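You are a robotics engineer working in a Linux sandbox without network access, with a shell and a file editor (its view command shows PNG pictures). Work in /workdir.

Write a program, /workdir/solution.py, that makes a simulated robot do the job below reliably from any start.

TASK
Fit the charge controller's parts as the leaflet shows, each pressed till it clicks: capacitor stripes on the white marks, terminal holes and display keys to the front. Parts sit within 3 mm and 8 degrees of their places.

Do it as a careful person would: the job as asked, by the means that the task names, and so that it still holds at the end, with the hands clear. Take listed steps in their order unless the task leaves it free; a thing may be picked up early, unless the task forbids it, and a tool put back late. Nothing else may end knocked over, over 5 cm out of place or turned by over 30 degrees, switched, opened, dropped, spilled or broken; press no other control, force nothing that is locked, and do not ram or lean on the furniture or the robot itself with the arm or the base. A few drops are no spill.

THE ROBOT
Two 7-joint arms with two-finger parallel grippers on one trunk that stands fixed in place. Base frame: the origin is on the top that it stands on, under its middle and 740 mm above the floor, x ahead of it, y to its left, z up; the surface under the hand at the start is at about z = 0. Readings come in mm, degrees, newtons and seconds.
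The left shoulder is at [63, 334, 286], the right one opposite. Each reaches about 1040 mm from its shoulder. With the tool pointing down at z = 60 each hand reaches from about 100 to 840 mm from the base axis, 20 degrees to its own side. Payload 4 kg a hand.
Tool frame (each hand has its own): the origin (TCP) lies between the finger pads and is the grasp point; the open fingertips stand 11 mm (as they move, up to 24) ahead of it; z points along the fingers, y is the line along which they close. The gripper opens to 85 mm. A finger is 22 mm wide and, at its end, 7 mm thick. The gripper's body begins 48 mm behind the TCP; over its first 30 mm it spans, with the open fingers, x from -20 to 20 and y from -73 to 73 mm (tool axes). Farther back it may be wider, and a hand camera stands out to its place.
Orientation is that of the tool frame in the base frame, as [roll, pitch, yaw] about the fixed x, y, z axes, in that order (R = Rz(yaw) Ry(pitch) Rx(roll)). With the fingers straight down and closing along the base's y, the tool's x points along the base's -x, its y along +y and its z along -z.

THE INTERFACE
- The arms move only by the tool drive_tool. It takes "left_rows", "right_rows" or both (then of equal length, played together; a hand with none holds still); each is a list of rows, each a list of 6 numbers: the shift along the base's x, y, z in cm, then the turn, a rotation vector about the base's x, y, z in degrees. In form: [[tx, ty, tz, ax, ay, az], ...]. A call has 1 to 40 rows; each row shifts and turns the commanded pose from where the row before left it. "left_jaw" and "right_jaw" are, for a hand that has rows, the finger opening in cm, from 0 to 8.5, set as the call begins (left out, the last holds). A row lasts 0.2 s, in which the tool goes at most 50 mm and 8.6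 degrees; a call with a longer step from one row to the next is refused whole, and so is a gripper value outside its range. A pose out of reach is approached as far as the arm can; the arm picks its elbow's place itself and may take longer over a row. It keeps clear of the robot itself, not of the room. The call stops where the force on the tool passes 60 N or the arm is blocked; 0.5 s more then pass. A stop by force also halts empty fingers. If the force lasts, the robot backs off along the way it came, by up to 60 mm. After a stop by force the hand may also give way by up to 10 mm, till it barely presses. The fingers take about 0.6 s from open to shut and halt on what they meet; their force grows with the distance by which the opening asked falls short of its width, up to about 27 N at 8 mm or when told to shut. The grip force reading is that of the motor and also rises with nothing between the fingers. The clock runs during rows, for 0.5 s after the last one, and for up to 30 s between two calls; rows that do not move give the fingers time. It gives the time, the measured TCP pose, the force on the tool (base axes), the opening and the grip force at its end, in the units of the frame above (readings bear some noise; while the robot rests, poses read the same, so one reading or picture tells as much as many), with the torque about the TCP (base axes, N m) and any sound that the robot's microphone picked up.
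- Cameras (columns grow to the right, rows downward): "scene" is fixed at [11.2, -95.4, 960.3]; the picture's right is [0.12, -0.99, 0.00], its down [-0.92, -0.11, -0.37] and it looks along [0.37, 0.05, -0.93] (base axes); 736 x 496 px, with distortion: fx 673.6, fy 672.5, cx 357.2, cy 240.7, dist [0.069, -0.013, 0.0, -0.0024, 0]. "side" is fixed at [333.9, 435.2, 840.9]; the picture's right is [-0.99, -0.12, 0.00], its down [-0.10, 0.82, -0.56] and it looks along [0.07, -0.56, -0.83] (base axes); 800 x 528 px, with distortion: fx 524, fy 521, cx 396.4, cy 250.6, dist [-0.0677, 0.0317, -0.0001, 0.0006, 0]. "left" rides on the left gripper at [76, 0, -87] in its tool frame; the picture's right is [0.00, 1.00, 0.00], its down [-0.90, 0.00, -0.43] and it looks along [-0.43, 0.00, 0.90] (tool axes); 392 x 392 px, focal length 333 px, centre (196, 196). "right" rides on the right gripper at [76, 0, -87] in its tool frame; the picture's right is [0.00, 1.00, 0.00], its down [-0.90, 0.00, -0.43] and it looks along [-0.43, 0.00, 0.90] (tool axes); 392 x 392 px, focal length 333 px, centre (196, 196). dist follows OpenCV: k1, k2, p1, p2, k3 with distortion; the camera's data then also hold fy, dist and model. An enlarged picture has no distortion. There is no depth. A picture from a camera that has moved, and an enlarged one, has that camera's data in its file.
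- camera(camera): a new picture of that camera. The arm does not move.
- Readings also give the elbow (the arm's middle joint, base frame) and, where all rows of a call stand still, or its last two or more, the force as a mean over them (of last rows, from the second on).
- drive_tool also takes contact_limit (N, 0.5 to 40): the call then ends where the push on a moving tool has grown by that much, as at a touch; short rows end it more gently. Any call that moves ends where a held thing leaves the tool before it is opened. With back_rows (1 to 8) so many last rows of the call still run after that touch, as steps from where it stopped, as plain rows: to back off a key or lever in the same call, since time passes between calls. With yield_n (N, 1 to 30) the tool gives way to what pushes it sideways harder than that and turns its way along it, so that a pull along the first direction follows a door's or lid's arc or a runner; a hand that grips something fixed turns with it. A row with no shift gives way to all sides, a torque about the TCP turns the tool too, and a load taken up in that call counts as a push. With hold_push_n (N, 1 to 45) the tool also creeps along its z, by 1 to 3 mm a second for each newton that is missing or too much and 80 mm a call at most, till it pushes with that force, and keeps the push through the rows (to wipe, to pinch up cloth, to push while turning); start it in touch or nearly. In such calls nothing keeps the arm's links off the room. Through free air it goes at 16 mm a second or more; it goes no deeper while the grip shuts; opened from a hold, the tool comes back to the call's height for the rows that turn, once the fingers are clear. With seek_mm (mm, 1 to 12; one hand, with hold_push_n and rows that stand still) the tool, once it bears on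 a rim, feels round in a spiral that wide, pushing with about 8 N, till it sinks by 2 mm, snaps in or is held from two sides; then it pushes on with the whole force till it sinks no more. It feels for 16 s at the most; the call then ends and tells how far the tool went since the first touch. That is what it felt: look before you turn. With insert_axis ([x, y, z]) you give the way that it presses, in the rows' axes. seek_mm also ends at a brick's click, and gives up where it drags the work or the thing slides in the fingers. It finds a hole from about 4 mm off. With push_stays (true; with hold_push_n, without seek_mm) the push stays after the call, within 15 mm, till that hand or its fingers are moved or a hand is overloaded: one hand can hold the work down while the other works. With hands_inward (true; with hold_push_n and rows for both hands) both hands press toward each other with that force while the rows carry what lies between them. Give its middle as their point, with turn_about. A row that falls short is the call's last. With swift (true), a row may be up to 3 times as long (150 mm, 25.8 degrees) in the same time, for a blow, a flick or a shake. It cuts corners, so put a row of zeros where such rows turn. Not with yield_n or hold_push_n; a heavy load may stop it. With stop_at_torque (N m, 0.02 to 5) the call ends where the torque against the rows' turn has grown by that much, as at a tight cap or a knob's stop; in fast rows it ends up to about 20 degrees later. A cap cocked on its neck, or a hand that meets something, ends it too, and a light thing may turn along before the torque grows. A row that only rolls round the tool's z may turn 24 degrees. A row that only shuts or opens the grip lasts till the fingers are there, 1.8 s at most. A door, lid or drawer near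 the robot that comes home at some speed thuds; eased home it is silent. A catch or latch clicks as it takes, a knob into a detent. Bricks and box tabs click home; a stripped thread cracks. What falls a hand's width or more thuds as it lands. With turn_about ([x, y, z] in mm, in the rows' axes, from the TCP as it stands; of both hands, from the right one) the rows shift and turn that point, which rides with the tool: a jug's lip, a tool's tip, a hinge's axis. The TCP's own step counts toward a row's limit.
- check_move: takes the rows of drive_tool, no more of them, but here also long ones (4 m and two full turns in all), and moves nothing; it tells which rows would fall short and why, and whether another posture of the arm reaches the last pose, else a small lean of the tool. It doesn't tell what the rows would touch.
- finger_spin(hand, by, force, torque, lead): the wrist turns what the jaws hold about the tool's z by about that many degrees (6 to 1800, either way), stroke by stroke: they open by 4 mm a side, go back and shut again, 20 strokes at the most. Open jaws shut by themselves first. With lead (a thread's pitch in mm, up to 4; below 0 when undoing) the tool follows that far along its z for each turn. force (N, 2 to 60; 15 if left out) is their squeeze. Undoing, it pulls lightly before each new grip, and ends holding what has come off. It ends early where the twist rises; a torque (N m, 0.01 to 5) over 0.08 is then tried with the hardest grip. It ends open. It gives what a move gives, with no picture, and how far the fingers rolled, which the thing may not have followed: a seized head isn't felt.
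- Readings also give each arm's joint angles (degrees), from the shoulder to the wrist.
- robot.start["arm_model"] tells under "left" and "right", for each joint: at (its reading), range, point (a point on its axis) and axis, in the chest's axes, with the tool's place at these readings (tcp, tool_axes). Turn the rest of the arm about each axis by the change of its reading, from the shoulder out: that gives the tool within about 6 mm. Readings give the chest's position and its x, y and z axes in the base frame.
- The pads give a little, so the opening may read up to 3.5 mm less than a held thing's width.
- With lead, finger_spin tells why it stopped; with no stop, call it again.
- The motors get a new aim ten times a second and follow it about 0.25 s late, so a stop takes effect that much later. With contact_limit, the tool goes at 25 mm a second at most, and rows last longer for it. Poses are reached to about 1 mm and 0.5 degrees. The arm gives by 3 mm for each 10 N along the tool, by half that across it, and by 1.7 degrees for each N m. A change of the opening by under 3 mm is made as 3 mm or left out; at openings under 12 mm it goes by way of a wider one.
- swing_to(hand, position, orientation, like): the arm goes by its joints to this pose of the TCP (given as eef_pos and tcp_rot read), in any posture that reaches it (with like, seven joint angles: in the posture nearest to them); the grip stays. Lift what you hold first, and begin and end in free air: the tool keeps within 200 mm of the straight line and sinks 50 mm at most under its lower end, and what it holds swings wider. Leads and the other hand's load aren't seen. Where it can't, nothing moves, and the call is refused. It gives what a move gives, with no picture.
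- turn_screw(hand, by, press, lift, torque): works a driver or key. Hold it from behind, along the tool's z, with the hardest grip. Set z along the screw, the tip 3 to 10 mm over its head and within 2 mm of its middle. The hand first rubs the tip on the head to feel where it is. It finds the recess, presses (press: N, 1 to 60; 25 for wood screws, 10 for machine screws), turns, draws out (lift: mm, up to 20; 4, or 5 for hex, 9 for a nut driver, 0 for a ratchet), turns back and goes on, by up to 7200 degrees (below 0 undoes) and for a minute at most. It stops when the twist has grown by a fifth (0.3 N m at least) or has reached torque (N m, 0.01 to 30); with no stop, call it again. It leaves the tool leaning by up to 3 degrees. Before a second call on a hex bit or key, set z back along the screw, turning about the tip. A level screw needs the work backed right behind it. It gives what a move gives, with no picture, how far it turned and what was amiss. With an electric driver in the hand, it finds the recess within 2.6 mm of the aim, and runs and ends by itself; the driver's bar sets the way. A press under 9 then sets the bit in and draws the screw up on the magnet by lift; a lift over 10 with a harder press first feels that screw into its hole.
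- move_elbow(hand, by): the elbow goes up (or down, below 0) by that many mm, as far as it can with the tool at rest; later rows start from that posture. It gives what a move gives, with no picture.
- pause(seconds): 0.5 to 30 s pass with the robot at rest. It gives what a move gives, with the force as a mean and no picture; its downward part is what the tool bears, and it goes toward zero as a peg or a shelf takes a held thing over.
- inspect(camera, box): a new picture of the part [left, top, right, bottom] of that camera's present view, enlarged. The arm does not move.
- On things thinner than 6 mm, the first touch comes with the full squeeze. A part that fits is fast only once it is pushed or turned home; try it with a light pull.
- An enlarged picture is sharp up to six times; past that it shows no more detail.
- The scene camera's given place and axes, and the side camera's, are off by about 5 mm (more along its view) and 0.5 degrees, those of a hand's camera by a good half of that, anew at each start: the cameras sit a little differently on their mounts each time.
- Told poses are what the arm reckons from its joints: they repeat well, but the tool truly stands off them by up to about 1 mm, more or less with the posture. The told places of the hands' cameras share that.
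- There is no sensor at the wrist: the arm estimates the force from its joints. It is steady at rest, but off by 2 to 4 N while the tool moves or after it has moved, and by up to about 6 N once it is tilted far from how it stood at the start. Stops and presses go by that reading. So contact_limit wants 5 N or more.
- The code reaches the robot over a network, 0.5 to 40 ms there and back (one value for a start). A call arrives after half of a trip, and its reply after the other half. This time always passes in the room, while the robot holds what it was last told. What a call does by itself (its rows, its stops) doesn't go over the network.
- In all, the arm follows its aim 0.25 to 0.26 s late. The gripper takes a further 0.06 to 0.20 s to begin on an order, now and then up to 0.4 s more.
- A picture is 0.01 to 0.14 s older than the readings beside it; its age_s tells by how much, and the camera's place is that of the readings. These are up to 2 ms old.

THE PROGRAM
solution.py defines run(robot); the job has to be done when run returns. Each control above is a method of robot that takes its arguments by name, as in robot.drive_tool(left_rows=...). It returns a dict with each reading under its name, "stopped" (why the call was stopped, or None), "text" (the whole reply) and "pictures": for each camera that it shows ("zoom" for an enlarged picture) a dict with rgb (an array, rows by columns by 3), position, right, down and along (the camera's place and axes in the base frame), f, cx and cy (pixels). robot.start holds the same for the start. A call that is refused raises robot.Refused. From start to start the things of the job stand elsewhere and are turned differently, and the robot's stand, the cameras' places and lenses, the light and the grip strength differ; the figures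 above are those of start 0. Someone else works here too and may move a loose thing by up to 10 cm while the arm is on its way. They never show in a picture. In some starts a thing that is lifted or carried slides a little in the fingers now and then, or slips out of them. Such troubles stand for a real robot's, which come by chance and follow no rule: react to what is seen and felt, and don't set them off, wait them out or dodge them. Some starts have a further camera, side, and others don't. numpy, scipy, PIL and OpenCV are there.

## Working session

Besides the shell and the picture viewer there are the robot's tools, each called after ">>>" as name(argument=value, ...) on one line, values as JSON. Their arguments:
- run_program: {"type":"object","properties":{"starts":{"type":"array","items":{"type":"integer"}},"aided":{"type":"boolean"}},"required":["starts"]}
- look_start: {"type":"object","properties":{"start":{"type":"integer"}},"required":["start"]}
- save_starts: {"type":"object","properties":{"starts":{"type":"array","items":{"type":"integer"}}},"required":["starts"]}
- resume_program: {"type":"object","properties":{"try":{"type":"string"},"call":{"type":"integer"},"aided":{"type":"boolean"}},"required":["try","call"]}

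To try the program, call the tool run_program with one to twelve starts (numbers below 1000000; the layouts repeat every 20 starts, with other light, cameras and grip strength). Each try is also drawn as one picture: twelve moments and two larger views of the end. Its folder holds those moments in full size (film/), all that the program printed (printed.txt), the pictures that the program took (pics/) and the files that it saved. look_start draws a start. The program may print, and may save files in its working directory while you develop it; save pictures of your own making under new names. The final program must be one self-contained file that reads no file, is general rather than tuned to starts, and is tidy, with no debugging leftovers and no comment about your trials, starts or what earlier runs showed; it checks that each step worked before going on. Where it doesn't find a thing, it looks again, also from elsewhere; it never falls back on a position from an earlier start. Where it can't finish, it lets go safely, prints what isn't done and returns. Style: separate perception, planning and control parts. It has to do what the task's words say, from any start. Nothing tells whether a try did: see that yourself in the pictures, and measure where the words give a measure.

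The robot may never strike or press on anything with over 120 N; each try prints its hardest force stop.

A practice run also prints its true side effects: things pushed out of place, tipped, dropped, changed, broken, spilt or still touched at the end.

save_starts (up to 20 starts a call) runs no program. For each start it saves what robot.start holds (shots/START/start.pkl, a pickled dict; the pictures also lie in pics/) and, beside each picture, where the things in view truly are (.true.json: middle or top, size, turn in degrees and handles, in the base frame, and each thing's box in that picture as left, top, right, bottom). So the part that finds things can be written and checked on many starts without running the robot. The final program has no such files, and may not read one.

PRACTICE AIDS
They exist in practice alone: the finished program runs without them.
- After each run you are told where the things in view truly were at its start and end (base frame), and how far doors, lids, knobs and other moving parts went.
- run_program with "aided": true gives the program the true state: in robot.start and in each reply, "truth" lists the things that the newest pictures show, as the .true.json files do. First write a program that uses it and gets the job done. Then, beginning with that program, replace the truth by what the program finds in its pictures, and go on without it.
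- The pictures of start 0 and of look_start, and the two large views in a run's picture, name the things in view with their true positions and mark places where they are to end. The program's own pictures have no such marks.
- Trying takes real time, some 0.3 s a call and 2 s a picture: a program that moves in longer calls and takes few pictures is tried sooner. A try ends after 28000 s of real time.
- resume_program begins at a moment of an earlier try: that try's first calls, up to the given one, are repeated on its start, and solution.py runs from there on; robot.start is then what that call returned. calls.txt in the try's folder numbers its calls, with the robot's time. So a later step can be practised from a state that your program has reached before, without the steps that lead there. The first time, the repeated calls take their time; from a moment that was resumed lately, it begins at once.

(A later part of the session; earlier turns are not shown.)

>>> run_program(starts=[131,132,133,134,135,136,137,138,141,147,150,161], aided=true)

```text
start 131: the program ran to its end; ended at 304 s after 147 calls; force stops 0; side effects: none; picture: runs/031_start131/film.png
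truly, at the start (base frame, mm): red fuse middle [243.0, -298.0, 15.0], turned -86.0 degrees; yellow fuse middle [279.0, 194.0, 15.0], turned -105.0 degrees; buzzer middle [240.0, -248.0, 15.0], turned -86.0 degrees; display module middle [301.0, -345.0, 14.0], turned -86.0 degrees; green terminal block middle [266.0, 146.0, 15.0], turned 75.0 degrees; grey terminal block middle [332.0, 179.0, 15.0], turned -105.0 degrees; blue terminal block middle [293.0, 242.0, 15.0], turned -105.0 degrees; menu knob middle [246.0, -348.0, 20.0], turned -86.0 degrees; relay middle [346.0, 227.0, 21.0], turned -105.0 degrees; relay middle [319.0, 131.0, 21.0], turned 75.0 degrees; ring choke middle [295.0, -245.0, 24.0], turned -86.0 degrees; heat sink middle [353.0, -291.0, 25.0], turned -86.0 degrees; heat sink middle [356.0, -341.0, 25.0], turned -86.0 degrees; capacitor middle [399.0, 213.0, 25.0], turned -105.0 degrees; capacitor middle [385.0, 165.0, 25.0], turned 75.0 degrees; capacitor middle [350.0, -241.0, 25.0], turned -86.0 degrees
truly, at the end (base frame, mm): red fuse middle [295.0, -66.0, 43.0], turned -90.0 degrees; yellow fuse middle [295.0, -94.0, 43.0], turned -90.0 degrees; buzzer middle [295.0, -119.0, 33.0], turned 88.0 degrees; display module middle [301.0, -345.0, 14.0], turned -86.0 degrees; green terminal block middle [266.0, 146.0, 15.0], turned 75.0 degrees; grey terminal block middle [332.0, 179.0, 15.0], turned -105.0 degrees; blue terminal block middle [293.0, 242.0, 15.0], turned -105.0 degrees; menu knob middle [246.0, -348.0, 20.0], turned -86.0 degrees; relay middle [346.0, 227.0, 21.0], turned -105.0 degrees; relay middle [319.0, 131.0, 21.0], turned 75.0 degrees; ring choke middle [295.0, -245.0, 24.0], turned -86.0 degrees; heat sink middle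 [353.0, -291.0, 25.0], turned -86.0 degrees; heat sink middle [356.0, -341.0, 25.0], turned -86.0 degrees; capacitor middle [399.0, 213.0, 25.0], turned -105.0 degrees; capacitor middle [385.0, 165.0, 25.0], turned 75.0 degrees; capacitor middle [350.0, -241.0, 25.0], turned -86.0 degrees
inject buzzer [ 241. -245.   48.]
buzzer: it slipped out of the fingers
Not fitted: display module, green terminal block, grey terminal block, blue terminal block, menu knob, relay, relay, ring choke, heat sink, heat sink, capacitor, capacitor, capacitor.
clicked 3 rim 11 calls 147 refused 0

start 132: the program ran to its end; ended at 1130 s after 357 calls; force stops 1, the hardest at 60 N; side effects: none; picture: runs/031_start132/film.png
truly, at the start (base frame, mm): red fuse middle [344.0, -292.0, 15.0], turned -120.0 degrees; yellow fuse middle [347.0, 190.0, 15.0], turned -75.0 degrees; buzzer middle [369.0, -249.0, 15.0], turned -120.0 degrees; display module middle [367.0, -363.0, 14.0], turned -120.0 degrees; green terminal block middle [361.0, 142.0, 15.0], turned 105.0 degrees; grey terminal block middle [401.0, 205.0, 15.0], turned -75.0 degrees; blue terminal block middle [334.0, 238.0, 15.0], turned -75.0 degrees; menu knob middle [319.0, -335.0, 20.0], turned -120.0 degrees; relay middle [387.0, 253.0, 21.0], turned -75.0 degrees; relay middle [414.0, 156.0, 21.0], turned 105.0 degrees; ring choke middle [416.0, -276.0, 24.0], turned -120.0 degrees; heat sink middle [439.0, -347.0, 25.0], turned -120.0 degrees; heat sink middle [415.0, -390.0, 25.0], turned -120.0 degrees; capacitor middle [440.0, 267.0, 25.0], turned -75.0 degrees; capacitor middle [454.0, 219.0, 25.0], turned 105.0 degrees; capacitor middle [464.0, -303.0, 25.0], turned -120.0 degrees
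truly, at the end (base frame, mm): red fuse middle [295.0, -65.0, 43.0], turned -90.0 degrees; yellow fuse middle [295.0, -94.0, 43.0], turned -90.0 degrees; buzzer middle [295.0, -118.0, 33.0], turned 91.0 degrees; display module middle [367.0, -363.0, 14.0], turned -120.0 degrees; green terminal block middle [361.0, 142.0, 15.0], turned 105.0 degrees; grey terminal block middle [400.0, 205.0, 15.0], turned -75.0 degrees; blue terminal block middle [334.0, 238.0, 15.0], turned -75.0 degrees; menu knob middle [319.0, -335.0, 20.0], turned -120.0 degrees; relay middle [387.0, 253.0, 21.0], turned -75.0 degrees; relay middle [414.0, 156.0, 21.0], turned 105.0 degrees; ring choke middle [417.0, -276.0, 24.0], turned -120.0 degrees; heat sink middle [439.0, -347.0, 25.0], turned -120.0 degrees; heat sink middle [415.0, -390.0, 25.0], turned -120.0 degrees; capacitor middle [440.0, 267.0, 25.0], turned -75.0 degrees; capacitor middle [454.0, 219.0, 25.0], turned 105.0 degrees; capacitor middle [464.0, -303.0, 25.0], turned -120.0 degrees
inject buzzer [ 296. -118.  125.]
buzzer: it slipped out of the fingers
buzzer: there is no way to take it up
buzzer: there is no way to take it up
buzzer: there is no way to take it up
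buzzer: there is no way to take it up
buzzer: the fingers did not get hold of it
buzzer: there is no way to take it up
buzzer: the fingers did not get hold of it
Not fitted: display module, green terminal block, grey terminal block, blue terminal block, menu knob, relay, relay, ring choke, heat sink, heat sink, capacitor, capacitor, capacitor.
clicked 3 rim 7 calls 357 refused 0

start 133: the program ran to its end; ended at 890 s after 431 calls; force stops 0; side effects: none; picture: runs/031_start133/film.png
truly, at the start (base frame, mm): red fuse middle [237.0, -277.0, 15.0], turned -129.0 degrees; yellow fuse middle [210.0, 147.0, 15.0], turned -83.0 degrees; buzzer middle [269.0, -238.0, 15.0], turned -129.0 degrees; display module middle [248.0, -350.0, 14.0], turned -129.0 degrees; green terminal block middle [216.0, 98.0, 15.0], turned 97.0 degrees; grey terminal block middle [264.0, 154.0, 15.0], turned -83.0 degrees; blue terminal block middle [203.0, 197.0, 15.0], turned -83.0 degrees; menu knob middle [206.0, -315.0, 20.0], turned -129.0 degrees; relay middle [258.0, 204.0, 21.0], turned -83.0 degrees; relay middle [270.0, 105.0, 21.0], turned 97.0 degrees; ring choke middle [312.0, -273.0, 24.0], turned -129.0 degrees; heat sink middle [322.0, -346.0, 25.0], turned -129.0 degrees; heat sink middle [291.0, -385.0, 25.0], turned -129.0 degrees; capacitor middle [312.0, 211.0, 25.0], turned -83.0 degrees; capacitor middle [319.0, 161.0, 25.0], turned 97.0 degrees; capacitor middle [354.0, -307.0, 25.0], turned -129.0 degrees
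truly, at the end (base frame, mm): red fuse middle [295.0, -65.0, 43.0], turned -90.0 degrees; yellow fuse middle [295.0, -94.0, 43.0], turned -90.0 degrees; buzzer middle [295.0, -118.0, 33.0], turned -90.0 degrees; display module middle [248.0, -350.0, 14.0], turned -129.0 degrees; green terminal block middle [216.0, 98.0, 15.0], turned 97.0 degrees; grey terminal block middle [264.0, 154.0, 15.0], turned -83.0 degrees; blue terminal block middle [203.0, 197.0, 15.0], turned -83.0 degrees; menu knob middle [206.0, -315.0, 20.0], turned -129.0 degrees; relay middle [258.0, 204.0, 21.0], turned -83.0 degrees; relay middle [270.0, 105.0, 21.0], turned 97.0 degrees; ring choke middle [312.0, -273.0, 24.0], turned -129.0 degrees; heat sink middle [322.0, -346.0, 25.0], turned -129.0 degrees; heat sink middle [291.0, -385.0, 25.0], turned -129.0 degrees; capacitor middle [312.0, 211.0, 25.0], turned -83.0 degrees; capacitor middle [319.0, 161.0, 25.0], turned 97.0 degrees; capacitor middle [354.0, -307.0, 25.0], turned -129.0 degrees
inject buzzer [ 273. -226.  125.]
buzzer: it slipped out of the fingers
Not fitted: display module, green terminal block, grey terminal block, blue terminal block, menu knob, relay, relay, ring choke, heat sink, heat sink, capacitor, capacitor, capacitor.
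clicked 3 rim 50 calls 431 refused 0

start 134: the program ran to its end; ended at 279 s after 130 calls; force stops 0; side effects: none; picture: runs/031_start134/film.png
truly, at the start (base frame, mm): red fuse middle [244.0, -304.0, 15.0], turned -88.0 degrees; yellow fuse middle [246.0, 169.0, 15.0], turned -54.0 degrees; buzzer middle [243.0, -254.0, 15.0], turned -88.0 degrees; display module middle [301.0, -352.0, 14.0], turned -88.0 degrees; green terminal block middle [275.0, 128.0, 15.0], turned 126.0 degrees; grey terminal block middle [290.0, 201.0, 15.0], turned -54.0 degrees; blue terminal block middle [216.0, 209.0, 15.0], turned -54.0 degrees; menu knob middle [246.0, -354.0, 20.0], turned -88.0 degrees; relay middle [261.0, 241.0, 21.0], turned -54.0 degrees; relay middle [320.0, 160.0, 21.0], turned 126.0 degrees; ring choke middle [297.0, -252.0, 24.0], turned -88.0 degrees; heat sink middle [354.0, -300.0, 25.0], turned -88.0 degrees; heat sink middle [356.0, -350.0, 25.0], turned -88.0 degrees; capacitor middle [305.0, 274.0, 25.0], turned -54.0 degrees; capacitor middle [335.0, 233.0, 25.0], turned 126.0 degrees; capacitor middle [352.0, -250.0, 25.0], turned -88.0 degrees
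truly, at the end (base frame, mm): red fuse middle [295.0, -66.0, 43.0], turned -90.0 degrees; yellow fuse middle [295.0, -94.0, 43.0], turned -90.0 degrees; buzzer middle [295.0, -118.0, 33.0], turned 89.0 degrees; display module middle [301.0, -352.0, 14.0], turned -88.0 degrees; green terminal block middle [275.0, 128.0, 15.0], turned 126.0 degrees; grey terminal block middle [290.0, 201.0, 15.0], turned -54.0 degrees; blue terminal block middle [216.0, 209.0, 15.0], turned -54.0 degrees; menu knob middle [246.0, -354.0, 20.0], turned -88.0 degrees; relay middle [261.0, 241.0, 21.0], turned -54.0 degrees; relay middle [320.0, 160.0, 21.0], turned 126.0 degrees; ring choke middle [298.0, -252.0, 24.0], turned -88.0 degrees; heat sink middle [354.0, -300.0, 25.0], turned -88.0 degrees; heat sink middle [356.0, -350.0, 25.0], turned -88.0 degrees; capacitor middle [305.0, 274.0, 25.0], turned -54.0 degrees; capacitor middle [335.0, 233.0, 25.0], turned 126.0 degrees; capacitor middle [352.0, -250.0, 25.0], turned -88.0 degrees
inject buzzer [ 243. -252.   41.]
buzzer: it slipped out of the fingers
Not fitted: display module, green terminal block, grey terminal block, blue terminal block, menu knob, relay, relay, ring choke, heat sink, heat sink, capacitor, capacitor, capacitor.
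clicked 3 rim 5 calls 130 refused 0

start 135: the program ran to its end; ended at 316 s after 138 calls; force stops 0; side effects: none; picture: runs/031_start135/film.png
truly, at the start (base frame, mm): red fuse middle [203.0, -312.0, 15.0], turned -90.0 degrees; yellow fuse middle [203.0, 149.0, 15.0], turned -59.0 degrees; buzzer middle [203.0, -262.0, 15.0], turned -90.0 degrees; display module middle [258.0, -362.0, 14.0], turned -90.0 degrees; green terminal block middle [229.0, 106.0, 15.0], turned 121.0 degrees; grey terminal block middle [250.0, 177.0, 15.0], turned -59.0 degrees; blue terminal block middle [177.0, 191.0, 15.0], turned -59.0 degrees; menu knob middle [203.0, -362.0, 20.0], turned -90.0 degrees; relay middle [224.0, 220.0, 21.0], turned -59.0 degrees; relay middle [276.0, 134.0, 21.0], turned 121.0 degrees; ring choke middle [258.0, -262.0, 24.0], turned -90.0 degrees; heat sink middle [313.0, -311.0, 25.0], turned -90.0 degrees; heat sink middle [313.0, -361.0, 25.0], turned -90.0 degrees; capacitor middle [271.0, 248.0, 25.0], turned -59.0 degrees; capacitor middle [297.0, 205.0, 25.0], turned 121.0 degrees; capacitor middle [313.0, -261.0, 25.0], turned -90.0 degrees
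truly, at the end (base frame, mm): red fuse middle [295.0, -65.0, 43.0], turned -90.0 degrees; yellow fuse middle [295.0, -94.0, 43.0], turned -90.0 degrees; buzzer middle [295.0, -118.0, 33.0], turned 88.0 degrees; display module middle [258.0, -362.0, 14.0], turned -90.0 degrees; green terminal block middle [229.0, 106.0, 15.0], turned 121.0 degrees; grey terminal block middle [250.0, 177.0, 15.0], turned -59.0 degrees; blue terminal block middle [177.0, 191.0, 15.0], turned -59.0 degrees; menu knob middle [203.0, -362.0, 20.0], turned -90.0 degrees; relay middle [224.0, 220.0, 21.0], turned -59.0 degrees; relay middle [276.0, 134.0, 21.0], turned 121.0 degrees; ring choke middle [257.0, -262.0, 24.0], turned -90.0 degrees; heat sink middle [313.0, -311.0, 25.0], turned -90.0 degrees; heat sink middle [313.0, -361.0, 25.0], turned -90.0 degrees; capacitor middle [271.0, 248.0, 25.0], turned -59.0 degrees; capacitor middle [297.0, 205.0, 25.0], turned 121.0 degrees; capacitor middle [312.0, -261.0, 25.0], turned -90.0 degrees
inject buzzer [ 203. -258.   41.]
buzzer: it slipped out of the fingers
Not fitted: display module, green terminal block, grey terminal block, blue terminal block, menu knob, relay, relay, ring choke, heat sink, heat sink, capacitor, capacitor, capacitor.
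clicked 3 rim 5 calls 138 refused 0

start 136: the program ran to its end; ended at 444 s after 199 calls; force stops 0; side effects: none; picture: runs/031_start136/film.png
truly, at the start (base frame, mm): red fuse middle [289.0, -285.0, 15.0], turned -93.0 degrees; yellow fuse middle [235.0, 206.0, 15.0], turned -91.0 degrees; buzzer middle [292.0, -236.0, 15.0], turned -93.0 degrees; display module middle [341.0, -339.0, 14.0], turned -93.0 degrees; green terminal block middle [234.0, 156.0, 15.0], turned 89.0 degrees; grey terminal block middle [290.0, 205.0, 15.0], turned -91.0 degrees; blue terminal block middle [236.0, 256.0, 15.0], turned -91.0 degrees; menu knob middle [286.0, -335.0, 20.0], turned -93.0 degrees; relay middle [291.0, 255.0, 21.0], turned -91.0 degrees; relay middle [289.0, 155.0, 21.0], turned 89.0 degrees; ring choke middle [347.0, -239.0, 24.0], turned -93.0 degrees; heat sink middle [399.0, -292.0, 25.0], turned -93.0 degrees; heat sink middle [396.0, -342.0, 25.0], turned -93.0 degrees; capacitor middle [346.0, 255.0, 25.0], turned -91.0 degrees; capacitor middle [345.0, 205.0, 25.0], turned 89.0 degrees; capacitor middle [402.0, -242.0, 25.0], turned -93.0 degrees
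truly, at the end (base frame, mm): red fuse middle [295.0, -65.0, 43.0], turned -90.0 degrees; yellow fuse middle [295.0, -94.0, 43.0], turned -90.0 degrees; buzzer middle [295.0, -118.0, 33.0], turned -91.0 degrees; display module middle [341.0, -339.0, 14.0], turned -93.0 degrees; green terminal block middle [234.0, 156.0, 15.0], turned 89.0 degrees; grey terminal block middle [290.0, 205.0, 15.0], turned -91.0 degrees; blue terminal block middle [236.0, 256.0, 15.0], turned -91.0 degrees; menu knob middle [286.0, -335.0, 20.0], turned -93.0 degrees; relay middle [291.0, 255.0, 21.0], turned -91.0 degrees; relay middle [289.0, 155.0, 21.0], turned 89.0 degrees; ring choke middle [347.0, -239.0, 24.0], turned -93.0 degrees; heat sink middle [399.0, -292.0, 25.0], turned -93.0 degrees; heat sink middle [396.0, -342.0, 25.0], turned -93.0 degrees; capacitor middle [346.0, 255.0, 25.0], turned -91.0 degrees; capacitor middle [345.0, 205.0, 25.0], turned 89.0 degrees; capacitor middle [402.0, -242.0, 25.0], turned -93.0 degrees
inject buzzer [ 294. -173.  125.]
buzzer: it slipped out of the fingers
Not fitted: display module, green terminal block, grey terminal block, blue terminal block, menu knob, relay, relay, ring choke, heat sink, heat sink, capacitor, capacitor, capacitor.
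clicked 3 rim 4 calls 198 refused 1

start 137: the program ran to its end; ended at 699 s after 280 calls; force stops 0; side effects: none; picture: runs/031_start137/film.png
truly, at the start (base frame, mm): red fuse middle [213.0, -333.0, 15.0], turned -63.0 degrees; yellow fuse middle [364.0, 172.0, 15.0], turned -89.0 degrees; buzzer middle [190.0, -288.0, 15.0], turned -63.0 degrees; display module middle [285.0, -352.0, 14.0], turned -63.0 degrees; green terminal block middle [365.0, 122.0, 15.0], turned 91.0 degrees; grey terminal block middle [419.0, 173.0, 15.0], turned -89.0 degrees; blue terminal block middle [362.0, 222.0, 15.0], turned -89.0 degrees; menu knob middle [236.0, -377.0, 20.0], turned -63.0 degrees; relay middle [417.0, 223.0, 21.0], turned -89.0 degrees; relay middle [420.0, 123.0, 21.0], turned 91.0 degrees; ring choke middle [239.0, -263.0, 24.0], turned -63.0 degrees; heat sink middle [311.0, -282.0, 25.0], turned -63.0 degrees; heat sink middle [334.0, -326.0, 25.0], turned -63.0 degrees; capacitor middle [472.0, 224.0, 25.0], turned -89.0 degrees; capacitor middle [474.0, 174.0, 25.0], turned 91.0 degrees; capacitor middle [288.0, -238.0, 25.0], turned -63.0 degrees
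truly, at the end (base frame, mm): red fuse middle [295.0, -65.0, 43.0], turned -90.0 degrees; yellow fuse middle [295.0, -94.0, 43.0], turned -90.0 degrees; buzzer middle [295.0, -118.0, 33.0], turned 95.0 degrees; display module middle [285.0, -352.0, 14.0], turned -63.0 degrees; green terminal block middle [365.0, 122.0, 15.0], turned 91.0 degrees; grey terminal block middle [419.0, 173.0, 15.0], turned -89.0 degrees; blue terminal block middle [362.0, 222.0, 15.0], turned -89.0 degrees; menu knob middle [236.0, -377.0, 20.0], turned -63.0 degrees; relay middle [417.0, 223.0, 21.0], turned -89.0 degrees; relay middle [420.0, 123.0, 21.0], turned 91.0 degrees; ring choke middle [239.0, -263.0, 24.0], turned -63.0 degrees; heat sink middle [311.0, -282.0, 25.0], turned -63.0 degrees; heat sink middle [334.0, -326.0, 25.0], turned -63.0 degrees; capacitor middle [472.0, 224.0, 25.0], turned -89.0 degrees; capacitor middle [474.0, 174.0, 25.0], turned 91.0 degrees; capacitor middle [288.0, -238.0, 25.0], turned -63.0 degrees
inject buzzer [ 267. -159.  125.]
buzzer: it slipped out of the fingers
buzzer: it is not between the fingers
Not fitted: display module, green terminal block, grey terminal block, blue terminal block, menu knob, relay, relay, ring choke, heat sink, heat sink, capacitor, capacitor, capacitor.
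clicked 3 rim 8 calls 280 refused 0

start 138: the program ran to its end; ended at 751 s after 297 calls; force stops 0; side effects: none; picture: runs/031_start138/film.png
truly, at the start (base frame, mm): red fuse middle [330.0, -347.0, 15.0], turned -66.0 degrees; yellow fuse middle [263.0, 197.0, 15.0], turned -89.0 degrees; buzzer middle [310.0, -301.0, 15.0], turned -66.0 degrees; display module middle [401.0, -370.0, 14.0], turned -66.0 degrees; green terminal block middle [264.0, 147.0, 15.0], turned 91.0 degrees; grey terminal block middle [318.0, 198.0, 15.0], turned -89.0 degrees; blue terminal block middle [263.0, 247.0, 15.0], turned -89.0 degrees; menu knob middle [351.0, -392.0, 20.0], turned -66.0 degrees; relay middle [318.0, 248.0, 21.0], turned -89.0 degrees; relay middle [319.0, 148.0, 21.0], turned 91.0 degrees; ring choke middle [360.0, -279.0, 24.0], turned -66.0 degrees; heat sink middle [431.0, -302.0, 25.0], turned -66.0 degrees; heat sink middle [451.0, -348.0, 25.0], turned -66.0 degrees; capacitor middle [373.0, 249.0, 25.0], turned -89.0 degrees; capacitor middle [373.0, 199.0, 25.0], turned 91.0 degrees; capacitor middle [411.0, -256.0, 25.0], turned -66.0 degrees
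truly, at the end (base frame, mm): red fuse middle [295.0, -65.0, 43.0], turned -90.0 degrees; yellow fuse middle [295.0, -93.0, 43.0], turned 90.0 degrees; buzzer middle [295.0, -118.0, 33.0], turned -86.0 degrees; display module middle [401.0, -370.0, 14.0], turned -66.0 degrees; green terminal block middle [264.0, 147.0, 15.0], turned 91.0 degrees; grey terminal block middle [318.0, 198.0, 15.0], turned -89.0 degrees; blue terminal block middle [263.0, 247.0, 15.0], turned -89.0 degrees; menu knob middle [351.0, -392.0, 20.0], turned -66.0 degrees; relay middle [318.0, 248.0, 21.0], turned -89.0 degrees; relay middle [319.0, 148.0, 21.0], turned 91.0 degrees; ring choke middle [360.0, -279.0, 24.0], turned -66.0 degrees; heat sink middle [431.0, -302.0, 25.0], turned -66.0 degrees; heat sink middle [451.0, -348.0, 25.0], turned -66.0 degrees; capacitor middle [373.0, 249.0, 25.0], turned -89.0 degrees; capacitor middle [373.0, 199.0, 25.0], turned 91.0 degrees; capacitor middle [410.0, -256.0, 25.0], turned -66.0 degrees
yellow fuse: it slipped out of the fingers
buzzer: it slipped out of the fingers
inject buzzer [ 297. -142.  125.]
buzzer: it slipped out of the fingers
Not fitted: display module, green terminal block, grey terminal block, blue terminal block, menu knob, relay, relay, ring choke, heat sink, heat sink, capacitor, capacitor, capacitor.
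clicked 3 rim 12 calls 297 refused 0

start 141: the program ran to its end; ended at 287 s after 130 calls; force stops 0; side effects: none; picture: runs/031_start141/film.png
truly, at the start (base frame, mm): red fuse middle [247.0, -295.0, 15.0], turned -116.0 degrees; yellow fuse middle [180.0, 197.0, 15.0], turned -88.0 degrees; buzzer middle [269.0, -250.0, 15.0], turned -116.0 degrees; display module middle [274.0, -364.0, 14.0], turned -116.0 degrees; green terminal block middle [182.0, 147.0, 15.0], turned 92.0 degrees; grey terminal block middle [235.0, 198.0, 15.0], turned -88.0 degrees; blue terminal block middle [179.0, 247.0, 15.0], turned -88.0 degrees; menu knob middle [224.0, -339.0, 20.0], turned -116.0 degrees; relay middle [234.0, 248.0, 21.0], turned -88.0 degrees; relay middle [237.0, 148.0, 21.0], turned 92.0 degrees; ring choke middle [318.0, -274.0, 24.0], turned -116.0 degrees; heat sink middle [345.0, -344.0, 25.0], turned -116.0 degrees; heat sink middle [323.0, -388.0, 25.0], turned -116.0 degrees; capacitor middle [289.0, 250.0, 25.0], turned -88.0 degrees; capacitor middle [290.0, 200.0, 25.0], turned 92.0 degrees; capacitor middle [367.0, -299.0, 25.0], turned -116.0 degrees
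truly, at the end (base frame, mm): red fuse middle [295.0, -65.0, 43.0], turned -90.0 degrees; yellow fuse middle [295.0, -94.0, 43.0], turned -90.0 degrees; buzzer middle [295.0, -119.0, 33.0], turned 93.0 degrees; display module middle [274.0, -364.0, 14.0], turned -116.0 degrees; green terminal block middle [182.0, 147.0, 15.0], turned 92.0 degrees; grey terminal block middle [235.0, 198.0, 15.0], turned -88.0 degrees; blue terminal block middle [179.0, 247.0, 15.0], turned -88.0 degrees; menu knob middle [224.0, -339.0, 20.0], turned -116.0 degrees; relay middle [234.0, 248.0, 21.0], turned -88.0 degrees; relay middle [237.0, 148.0, 21.0], turned 92.0 degrees; ring choke middle [318.0, -274.0, 24.0], turned -116.0 degrees; heat sink middle [345.0, -344.0, 25.0], turned -116.0 degrees; heat sink middle [323.0, -388.0, 25.0], turned -116.0 degrees; capacitor middle [289.0, 250.0, 25.0], turned -88.0 degrees; capacitor middle [290.0, 200.0, 25.0], turned 92.0 degrees; capacitor middle [367.0, -299.0, 25.0], turned -116.0 degrees
inject buzzer [ 270. -250.   69.]
buzzer: it slipped out of the fingers
Not fitted: display module, green terminal block, grey terminal block, blue terminal block, menu knob, relay, relay, ring choke, heat sink, heat sink, capacitor, capacitor, capacitor.
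clicked 3 rim 5 calls 130 refused 0

start 147: the program ran to its end; ended at 283 s after 131 calls; force stops 0; side effects: none; picture: runs/031_start147/film.png
truly, at the start (base frame, mm): red fuse middle [281.0, -303.0, 15.0], turned -124.0 degrees; yellow fuse middle [332.0, 160.0, 15.0], turned -51.0 degrees; buzzer middle [309.0, -262.0, 15.0], turned -124.0 degrees; display module middle [299.0, -375.0, 14.0], turned -124.0 degrees; green terminal block middle [363.0, 120.0, 15.0], turned 129.0 degrees; grey terminal block middle [375.0, 194.0, 15.0], turned -51.0 degrees; blue terminal block middle [301.0, 199.0, 15.0], turned -51.0 degrees; menu knob middle [254.0, -345.0, 20.0], turned -124.0 degrees; relay middle [344.0, 233.0, 21.0], turned -51.0 degrees; relay middle [406.0, 155.0, 21.0], turned 129.0 degrees; ring choke middle [355.0, -292.0, 24.0], turned -124.0 degrees; heat sink middle [373.0, -364.0, 25.0], turned -124.0 degrees; heat sink middle [345.0, -406.0, 25.0], turned -124.0 degrees; capacitor middle [387.0, 267.0, 25.0], turned -51.0 degrees; capacitor middle [418.0, 228.0, 25.0], turned 129.0 degrees; capacitor middle [401.0, -323.0, 25.0], turned -124.0 degrees
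truly, at the end (base frame, mm): red fuse middle [295.0, -65.0, 43.0], turned -90.0 degrees; yellow fuse middle [295.0, -94.0, 43.0], turned -90.0 degrees; buzzer middle [295.0, -119.0, 33.0], turned 90.0 degrees; display module middle [299.0, -375.0, 14.0], turned -124.0 degrees; green terminal block middle [363.0, 120.0, 15.0], turned 129.0 degrees; grey terminal block middle [375.0, 194.0, 15.0], turned -51.0 degrees; blue terminal block middle [301.0, 199.0, 15.0], turned -51.0 degrees; menu knob middle [254.0, -345.0, 20.0], turned -124.0 degrees; relay middle [344.0, 233.0, 21.0], turned -51.0 degrees; relay middle [406.0, 155.0, 21.0], turned 129.0 degrees; ring choke middle [355.0, -292.0, 24.0], turned -124.0 degrees; heat sink middle [373.0, -364.0, 25.0], turned -124.0 degrees; heat sink middle [345.0, -406.0, 25.0], turned -124.0 degrees; capacitor middle [387.0, 267.0, 25.0], turned -51.0 degrees; capacitor middle [418.0, 228.0, 25.0], turned 129.0 degrees; capacitor middle [401.0, -323.0, 25.0], turned -124.0 degrees
inject buzzer [ 309. -263.   91.]
buzzer: it slipped out of the fingers
Not fitted: display module, green terminal block, grey terminal block, blue terminal block, menu knob, relay, relay, ring choke, heat sink, heat sink, capacitor, capacitor, capacitor.
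clicked 3 rim 6 calls 131 refused 0

start 150: the program ran to its end; ended at 467 s after 195 calls; force stops 0; side effects: none; picture: runs/031_start150/film.png
truly, at the start (base frame, mm): red fuse middle [308.0, -316.0, 15.0], turned -101.0 degrees; yellow fuse middle [178.0, 126.0, 15.0], turned -53.0 degrees; buzzer middle [317.0, -267.0, 15.0], turned -101.0 degrees; display module middle [353.0, -376.0, 14.0], turned -101.0 degrees; green terminal block middle [209.0, 87.0, 15.0], turned 127.0 degrees; grey terminal block middle [222.0, 160.0, 15.0], turned -53.0 degrees; blue terminal block middle [148.0, 166.0, 15.0], turned -53.0 degrees; menu knob middle [299.0, -365.0, 20.0], turned -101.0 degrees; relay middle [192.0, 199.0, 21.0], turned -53.0 degrees; relay middle [252.0, 120.0, 21.0], turned 127.0 degrees; ring choke middle [371.0, -277.0, 24.0], turned -101.0 degrees; heat sink middle [416.0, -337.0, 25.0], turned -101.0 degrees; heat sink middle [407.0, -386.0, 25.0], turned -101.0 degrees; capacitor middle [235.0, 233.0, 25.0], turned -53.0 degrees; capacitor middle [266.0, 193.0, 25.0], turned 127.0 degrees; capacitor middle [426.0, -288.0, 25.0], turned -101.0 degrees
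truly, at the end (base frame, mm): red fuse middle [295.0, -65.0, 43.0], turned -90.0 degrees; yellow fuse middle [295.0, -94.0, 43.0], turned -90.0 degrees; buzzer middle [295.0, -118.0, 33.0], turned -90.0 degrees; display module middle [353.0, -376.0, 14.0], turned -101.0 degrees; green terminal block middle [209.0, 87.0, 15.0], turned 127.0 degrees; grey terminal block middle [222.0, 160.0, 15.0], turned -53.0 degrees; blue terminal block middle [148.0, 166.0, 15.0], turned -53.0 degrees; menu knob middle [299.0, -365.0, 20.0], turned -101.0 degrees; relay middle [192.0, 199.0, 21.0], turned -53.0 degrees; relay middle [252.0, 120.0, 21.0], turned 127.0 degrees; ring choke middle [371.0, -277.0, 24.0], turned -101.0 degrees; heat sink middle [416.0, -337.0, 25.0], turned -101.0 degrees; heat sink middle [407.0, -386.0, 25.0], turned -101.0 degrees; capacitor middle [235.0, 233.0, 25.0], turned -53.0 degrees; capacitor middle [266.0, 193.0, 25.0], turned 127.0 degrees; capacitor middle [425.0, -288.0, 25.0], turned -101.0 degrees
inject buzzer [ 306. -191.  125.]
buzzer: it slipped out of the fingers
Not fitted: display module, green terminal block, grey terminal block, blue terminal block, menu knob, relay, relay, ring choke, heat sink, heat sink, capacitor, capacitor, capacitor.
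clicked 3 rim 6 calls 194 refused 1

start 161: the program ran to its end; ended at 949 s after 362 calls; force stops 0; side effects: none; picture: runs/031_start161/film.png
truly, at the start (base frame, mm): red fuse middle [247.0, -294.0, 15.0], turned -116.0 degrees; yellow fuse middle [180.0, 197.0, 15.0], turned -88.0 degrees; buzzer middle [269.0, -250.0, 15.0], turned -116.0 degrees; display module middle [274.0, -364.0, 14.0], turned -116.0 degrees; green terminal block middle [182.0, 147.0, 15.0], turned 92.0 degrees; grey terminal block middle [235.0, 198.0, 15.0], turned -88.0 degrees; blue terminal block middle [179.0, 247.0, 15.0], turned -88.0 degrees; menu knob middle [225.0, -339.0, 20.0], turned -116.0 degrees; relay middle [234.0, 248.0, 21.0], turned -88.0 degrees; relay middle [237.0, 148.0, 21.0], turned 92.0 degrees; ring choke middle [318.0, -274.0, 24.0], turned -116.0 degrees; heat sink middle [345.0, -343.0, 25.0], turned -116.0 degrees; heat sink middle [323.0, -388.0, 25.0], turned -116.0 degrees; capacitor middle [289.0, 250.0, 25.0], turned -88.0 degrees; capacitor middle [290.0, 200.0, 25.0], turned 92.0 degrees; capacitor middle [368.0, -299.0, 25.0], turned -116.0 degrees
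truly, at the end (base frame, mm): red fuse middle [295.0, -66.0, 43.0], turned -90.0 degrees; yellow fuse middle [295.0, -94.0, 43.0], turned -90.0 degrees; buzzer middle [295.0, -118.0, 33.0], turned 86.0 degrees; display module middle [274.0, -364.0, 14.0], turned -116.0 degrees; green terminal block middle [182.0, 147.0, 15.0], turned 92.0 degrees; grey terminal block middle [235.0, 198.0, 15.0], turned -88.0 degrees; blue terminal block middle [179.0, 247.0, 15.0], turned -88.0 degrees; menu knob middle [224.0, -339.0, 20.0], turned -116.0 degrees; relay middle [234.0, 248.0, 21.0], turned -88.0 degrees; relay middle [237.0, 148.0, 21.0], turned 92.0 degrees; ring choke middle [318.0, -274.0, 24.0], turned -116.0 degrees; heat sink middle [345.0, -343.0, 25.0], turned -116.0 degrees; heat sink middle [323.0, -388.0, 25.0], turned -116.0 degrees; capacitor middle [289.0, 250.0, 25.0], turned -88.0 degrees; capacitor middle [290.0, 200.0, 25.0], turned 92.0 degrees; capacitor middle [367.0, -299.0, 25.0], turned -116.0 degrees
red fuse: it slipped out of the fingers
red fuse: it is not between the fingers
red fuse: it does not stand in its seat
inject buzzer [ 269. -248.   45.]
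buzzer: it slipped out of the fingers
Not fitted: display module, green terminal block, grey terminal block, blue terminal block, menu knob, relay, relay, ring choke, heat sink, heat sink, capacitor, capacitor, capacitor.
clicked 3 rim 11 calls 362 refused 0
```

```bash
cd /workdir && cp keep_028.py solution.py && brief(){ awk '/^   #/{n=$1; next} {print n, $0}' runs/$1/log.txt | grep -E "plan|TROUBLE|INJECT|ROLL|loose|REFUSED|OUTSIDE|feeler|seated" | awk '/feeler/{printf " f%s", $3; next} {print ""; printf "%s", substr($0,1,100)}'; echo; }; brief 031_start132 | tail -n +6; grep -n -E "passed|60 N|over 60|force on the tool (passed|went)" runs/031_start132/log.txt | cut -c1-260 | head -3; brief 031_start161 | head -16; brief 031_start133 | tail -n +6
```

```text
#90 TROUBLE it slipped out of the fingers
#108 loose [ 296.2  -118.51   33.66] 5.76 37.17 0.37 0.81 0.07 0.12 0.59
#119 loose [ 340.29 -144.35   36.6 ] 91.25 145.77 0.78 0.77 0.71 0.75 0.15
#119 TROUBLE there is no way to take it up
#138 loose [ 340.18 -144.23   36.49] 91.34 -33.53 0.81 0.81 0.70 0.74 0.16
#138 TROUBLE there is no way to take it up
#157 loose [ 340.14 -144.31   36.57] 90.68 145.53 0.78 0.80 0.70 0.73 0.16
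#157 TROUBLE there is no way to take it up
#176 loose [ 340.25 -144.38   36.64] 92.05 146.50 0.75 0.79 0.71 0.75 0.15
#176 TROUBLE there is no way to take it up
#195 loose [ 340.19 -144.43   36.45] 90.83 -34.36 0.74 0.79 0.70 0.74 0.15
#195 plan None right 45.00 45.00 13.84 30.41 [193.07 -61.98   7.01]
#204 TROUBLE the fingers did not get hold of it
#225 loose [ 334.73 -147.36   36.61] 90.31 -45.29 0.74 0.76 0.66 0.73 0.19
#225 TROUBLE there is no way to take it up
#244 loose [ 335.01 -147.28   36.74] 91.29 -44.47 0.82 0.75 0.66 0.73 0.19
#244 plan None right 30.00 30.00 14.05 30.24 [186.09 -56.01   7.19]
#252 TROUBLE the fingers did not get hold of it
#273 loose [ 335.03 -143.67   36.71] 91.07 -86.04 0.74 0.89 0.63 0.76 0.16
#273 plan None right 30.00 28.60 10.00 23.11 [ 183.45 -259.46    6.87]
#308 loose [ 187.06 -259.54    6.19] 90.38 91.08 0.84 1.00 0.60 0.60 0.12
#308 plan right tray right 65.00 24.99 13.98 26.00 [ 370.01 -249.04   12.  ] f0 f-10
#335 plan board right 0.00 0.01 13.98 26.00 [ 296.68 -118.83   30.  ] f0
335:   #251 869.1 r [333.9, -153.3, 67.9] [180.0, -29.6, 90.7] F[-0.8, -2.9, 9.1] op 0.0/19.1 E-445.9 {'right_jaw': 0.0} stopped in row 1 (right hand): the force on the tool passed its limit at 60 N (the readings are from after the 

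#30 plan board right 15.00 14.99 5.00 17.00 [294.25 -64.26  40.02]
#40 TROUBLE it slipped out of the fingers
#59 loose [ 290.06 -197.69    6.63] 178.90 88.56 0.84 1.00 0.76 0.41 0.02
#60 plan None right 25.00 50.00 5.00 17.01 [446.45 137.72  12.54]
#66 TROUBLE it is not between the fingers
#88 loose [ 290.09 -197.92    6.38] 179.77 -91.19 0.90 1.00 0.79 0.43 0.02
#88 plan None right 45.00 30.00 1.20 17.01 [186.33 -20.12  12.54]
#124 loose [184.45 -26.44   9.69] 90.05 -179.16 0.87 1.00 0.87 0.63 0.03
#124 plan None left 30.00 60.00 5.00 17.00 [385.82 272.11   6.  ]
#161 loose [399.35 273.65   3.03] 90.94 97.72 0.87 1.00 0.80 0.61 0.03
#161 plan None left 0.00 0.03 19.00 24.01 [457.52 176.46   2.5 ]
#196 loose [451.93 172.37   2.71] 90.93 127.90 0.85 1.02 0.95 0.75 0.02
#200 plan board right 60.00 30.02 19.00 31.00 [293.72 -64.84  40.02] f0 f0
#244 seated [ 0.    0.22  0.13 -0.02  0.   -0.  ] 0.24
#244 TROUBLE it does not stand in its seat
#88 TROUBLE it slipped out of the fingers
#108 loose [ 262.37 -217.02   18.99] 90.61 -129.03 0.84 1.01 0.70 0.70 0.31
#112 plan None left 0.00 8.58 13.99 25.98 [491.31 206.69   6.87]
#151 loose [487.89 204.76   7.05] 90.66 -53.66 0.80 1.00 0.64 0.58 0.12
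#151 plan None left 30.00 60.00 13.97 25.86 [421.89 237.82   4.  ]
#186 loose [421.59 237.77   9.63] 0.26 -97.69 0.97 1.00 0.78 0.56 0.12
#186 plan board left 0.00 0.01 13.98 26.00 [ 296.08 -119.17   30.01] f0 f-10 f10 f0 f0 f0 f0 f0 f0 f0 f0 f-10 f10 f-20 f20 f-30 f30 f-40 f40 f-50 f50 f-60 f60
#408 plan board right 5.00 5.03 13.98 26.00 [ 296.09 -118.88   29.93] f0
```

```bash
cd /workdir && sed -n 325,345p runs/031_start132/log.txt | cut -c1-330 | sed 's/{.head pan.*//' ; awk '/#232 /,/#262 /' runs/031_start161/log.txt | cut -c1-170 | sed 's/{.head pan.*//' | grep -v CUR | head -60
```

```text
loose [ 335.01 -147.28   36.74] 91.29 -44.47 0.82 0.75 0.66 0.73 0.19
plan None right 30.00 30.00 14.05 30.24 [186.09 -56.01   7.19]
   #245 860.9 r [334.5, -188.8, 129.0] [179.9, -29.8, 90.2] F[-0.6, 2.0, -0.1] op 85.3/0.0 E-427.0 SWING to [ 334.2 -188.6  129. ] like [-31.  24. -37. 135. -36.  28. 118.] got [-32.  25. -38. 134. -33.  28. 118.] E[201.9, -427.0, 670.2]  
   #246 862.4 r [334.6, -188.9, 128.9] [179.9, -29.8, 90.2] F[-0.6, 2.0, -0.1] op 30.8/0.0 E-427.0 {'right_jaw': 3.0244779509378086}  
   #247 inspect right aim-cam [-0.34  0.13  0.08  0.12  0.01  0.08] bias [ 1.05 -0.29 -0.81]
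above [ 0.33  0.15  0.1  -0.26  0.49 -0.01] 0.82
   #248 865.4 r [334.0, -151.1, 98.6] [-180.0, -29.8, 90.7] F[-1.0, 2.1, -0.6] op 30.8/0.0 E-427.0 {'contact_limit': 15}  
   #249 867.7 r [334.3, -150.9, 64.2] [-180.0, -29.8, 90.7] F[-0.8, 1.0, 0.1] op 30.8/0.0 E-448.1 {'contact_limit': 8}  
   #250 inspect right aim-cam [-0.44  0.09 -0.05  0.11  0.01  0.07] bias [ 1.02 -0.22 -0.75]
at [-0.12  0.04  0.02 -0.16  0.3  -0.01] 0.61
   #251 869.1 r [333.9, -153.3, 67.9] [180.0, -29.6, 90.7] F[-0.8, -2.9, 9.1] op 0.0/19.1 E-445.9 {'right_jaw': 0.0} stopped in row 1 (right hand): the force on the tool passed its limit at 60 N (the readings are from after the 
   #252 870.9 r [333.9, -153.5, 68.2] [179.9, -29.8, 90.7] F[-0.4, 1.1, -1.0] op 30.0/0.1 E-447.8 {'right_jaw': 3.0244779509378086}  
TROUBLE the fingers did not get hold of it
   #253 872.4 r [334.2, -152.0, 128.7] [179.9, -29.7, 90.8] F[-1.6, 2.0, -1.4] op 30.0/0.1 E-413.0   
   #254 883.0 r [299.2, -349.9, 220.7] [179.9, 0.2, -89.8] F[-0.3, 2.1, -0.2] op 30.0/0.1 E-331.8 SWING to [ 299.  -349.9  220.7] like [ -4.  -3.  -0. 127.   0.  56. -86.] got [ -9.  -3.  -4. 127.  -0.  56. -84.] E[40.2, -331.8, 705.8]  
   #255 890.1 l [391.4, 204.2, 243.7] [180.0, -20.1, 0.0] F[1.0, -0.5, -0.3] op 85.3/0.1 E336.0 SWING to [391.3 204.6 243.2] like [ 30.  -0.  -0. 124.  15.  40. -40.] got [ 13.  -0. -16. 123.  15.  40. -39.] E[58.0, 336.0, 706.9]  
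   #256 camera left aim-cam [-0.02  0.17  0.01 -0.08 -0.07  0.03] bias [ 1.54  0.6  -0.48]
fixture left tray [-0.06 -0.03  0.    0.   -0.    0.06] 0.81
   #257 897.6 l [298.4, 319.1, 220.5] [-179.7, 0.0, -89.8] F[0.8, -1.2, -1.5] op 85.3/0.0 E336.9 SWING to [298.5 319.4 220.5] like [  4.  -3.   0. 127.  -0.  56.  86.] got [  3.  -3.   0. 127.   0.  56.  87.] E[36.8, 336.9, 705.9]  
   #258 902.4 r [382.6, -319.5, 243.2] [179.9, -19.9, -0.2] F[-1.2, 0.5, -1.7] op 30.0/0.1 E-336.0 SWING to [ 382.5 -319.7  243.4] like [  4.  -6.  -0. 129.   2.  37.  -6.] got [  1.  -6.  -2. 129.   1.  38.  -4.] E[12.9, -336.0, 704.1]  
   #259 904.0 r [382.6, -319.5, 243.1] [179.9, -19.9, -0.2] F[-1.2, 0.5, -1.7] op 85.3/0.0 E-336.0 {'right_jaw': 8.5}  
   #232 678.6 r [315.9, -64.0, 69.8] [180.0, 30.1, 0.2] F[-0.8, 1.8, 10.1] op 19.2/29.0 E-174.9 {'hold_push_n': 10}  
rim 10 4.90
   #233 682.7 r [316.3, -64.1, 69.6] [-179.9, 30.1, 0.2] F[-0.9, 3.3, 10.5] op 19.2/29.6 E-174.9 {'hold_push_n': 11}  
rim 11 4.70
   #234 686.9 r [318.0, -64.8, 66.6] [-179.9, 30.0, 0.3] F[1.5, 1.8, 15.7] op 18.8/30.4 E-174.9 {'hold_push_n': 16}  
rim 16 1.66
   #235 688.2 r [318.1, -64.8, 66.6] [-179.9, 30.0, 0.3] F[1.4, 1.8, 15.8] op 18.8/29.8 E-174.9 {'hold_push_n': 15}  
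push 15 1.66 False
   #236 689.5 r [318.4, -64.7, 66.2] [-179.8, 30.1, 0.3] F[1.4, 1.1, 19.7] op 18.8/29.5 E-175.0 {'hold_push_n': 19}  
push 19 1.30 False
   #237 690.9 r [318.5, -65.0, 63.0] [-179.7, 30.0, 0.4] F[1.5, 3.6, 19.6] op 18.8/29.7 E-173.9 {'hold_push_n': 23}  
push 23 -1.94 False
   #238 693.0 r [319.0, -64.8, 64.1] [-179.7, 30.0, 0.4] F[-0.5, 3.6, 1.0] op 24.0/0.0 E-175.0 {'right_jaw': 2.38}  
   #239 694.1 r [315.8, -66.0, 79.5] [179.8, 29.7, 0.1] F[-0.4, 1.7, 0.9] op 24.0/0.0 E-178.8   
   #240 695.3 r [316.2, -66.1, 126.2] [179.9, 29.7, 0.1] F[-0.6, 2.1, 0.3] op 24.0/0.1 E-192.9   
   #241 697.4 r [294.4, -65.0, 153.0] [179.9, 0.0, 45.0] F[0.1, 2.3, 0.3] op 24.0/0.0 E-235.0 SWING to [294.7 -64.8 153.3] like [ 49.  19.  -0. 116.   0.  45.  -4.] got [
   #242 698.9 r [294.5, -65.0, 153.0] [179.9, 0.0, 44.9] F[0.2, 2.3, 0.3] op 0.0/23.8 E-235.0 {'right_jaw': 0.0}  
   #243 camera right aim-cam [-0.03 -0.18  0.22  0.06  0.09  0.08] bias [-0.14  0.82 -1.15]
close board [ 0.38 -0.38  0.06 -0.   -0.    0.05] 0.94
   #244 inspect right aim-cam [ 0.01  0.    0.01 -0.    0.01  0.  ] bias [-0.1   0.79 -1.09]
seated [ 0.    0.22  0.13 -0.02  0.   -0.  ] 0.24
TROUBLE it does not stand in its seat
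   #245 702.9 r [297.2, -205.2, 187.5] [180.0, 0.0, -22.7] F[-1.9, 1.1, 1.2] op 0.0/23.7 E-317.9 SWING to [ 297.3 -204.9  187.7] like [ 29.   5.  -0. 127.   0.  48. -52.]
   #246 705.3 r [300.4, -350.8, 221.1] [-179.8, 0.0, -89.9] F[-1.0, 0.9, -1.9] op 0.0/24.1 E-335.0 SWING to [ 300.1 -350.8  221.1] like [ -3.  -3.  -0. 127.   0.  56. -87
   #247 708.0 l [320.5, 262.9, 451.6] [-178.6, -29.7, -24.5] F[0.5, -0.3, -1.1] op 85.2/0.1 E364.9 SWING to [320.6 263.2 451.6] like [  8. -27.   0. 106.  -7.  72.  17.] 
   #248 710.2 l [227.7, 204.9, 242.6] [-180.0, -19.8, -45.3] F[2.1, 0.3, 0.2] op 85.2/0.0 E425.0 SWING to [228.3 205.  242.8] like [ 31. -25.   0. 140.  -7.  45.  18.] go
   #249 camera left aim-cam [-0.27 -0.08 -0.05 -0.02  0.01  0.09] bias [-0.98  0.38 -0.07]
fixture left tray [ 0.02 -0.06 -0.02  0.   -0.   -0.03] 0.81
   #250 714.9 l [300.9, 319.6, 219.8] [-179.8, -0.2, -90.0] F[0.6, 1.0, -0.7] op 85.2/0.1 E338.0 SWING to [300.9 319.7 220.1] like [  4.  -3.   0. 127.  -0.  56.  86.] go
   #251 719.5 r [285.4, -319.1, 243.2] [-180.0, -20.1, 0.0] F[-0.6, -0.4, -2.7] op 0.0/24.3 E-359.1 SWING to [ 285.6 -319.   243.8] like [  8. -22.  -0. 139.   4.  43. -1
   #252 721.2 r [285.6, -319.2, 243.5] [-180.0, -20.1, 0.0] F[-0.4, 0.0, -2.9] op 85.2/0.1 E-359.1 {'right_jaw': 8.5}  
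   #253 camera right aim-cam [-0.33  0.08 -0.12  0.03  0.03  0.08] bias [-0.07  0.77 -1.05]
fixture right tray [-0.23  0.4  -0.   -0.    0.    0.  ] 0.84
   #254 724.2 r [328.8, -64.4, 261.3] [-180.0, -20.0, 45.0] F[-1.3, -1.0, -1.4] op 85.2/0.1 E-335.2 SWING to [329.5 -64.9 261.8] like [ 45.   0.  -0. 119.   0.  40.  -0.]
   #255 camera right aim-cam [-0.13  0.12 -0.08  0.02  0.02  0.  ] bias [ 0.01  0.79 -1.05]
fixture board [ 0.34 -0.16 -0.14  0.01  0.   -0.02] 0.92
   #256 730.1 r [294.0, -96.3, 126.1] [-179.8, -25.0, 89.7] F[-1.2, 0.4, -0.8] op 85.2/0.1 E-366.1 SWING to [294.  -96.2 126.1] like [ -8.  21. -41. 137. -30.  16.  89.] 
   #257 inspect right aim-cam [-0.16  0.21  0.26 -0.03  0.11  0.02] bias [ 0.02  0.84 -1.06]
   #258 732.9 r [294.2, -69.9, 141.1] [-170.9, -11.2, 90.9] F[-0.9, 1.3, -1.1] op 85.2/0.1 E-249.0 SWING to [294.  -69.6 141. ] like [ 36.  21.  -0. 119. -21.  43.  71.] 
   #259 735.8 r [294.4, -48.5, 125.7] [179.9, 10.1, 90.0] F[-1.4, 0.8, 0.2] op 85.2/0.0 E-175.0 SWING to [294.1 -48.1 126. ] like [ 56.  28.  -0. 108.   7.  52.  30.] got
   #260 inspect right aim-cam [-0.4   0.31  0.07  0.03  0.06  0.05] bias [-0.03  0.85 -0.98]
   #261 739.8 r [311.9, -65.8, 125.8] [179.9, 10.0, 0.2] F[-0.5, 2.6, 0.0] op 85.2/0.1 E-210.1 SWING to [311.7 -65.7 126. ] like [ 42.  27.  -0. 110.  -9.  51. -36.] got 
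   #262 inspect right aim-cam [ 0.05  0.05  0.04 -0.01 -0.    0.04] bias [-0.11  0.95 -0.98]
```

```bash
cd /workdir && cat src/*.py dbg.py inj.py > solution.py; python -c "import ast;ast.parse(open('solution.py').read())"
```

```text
(no output)
```

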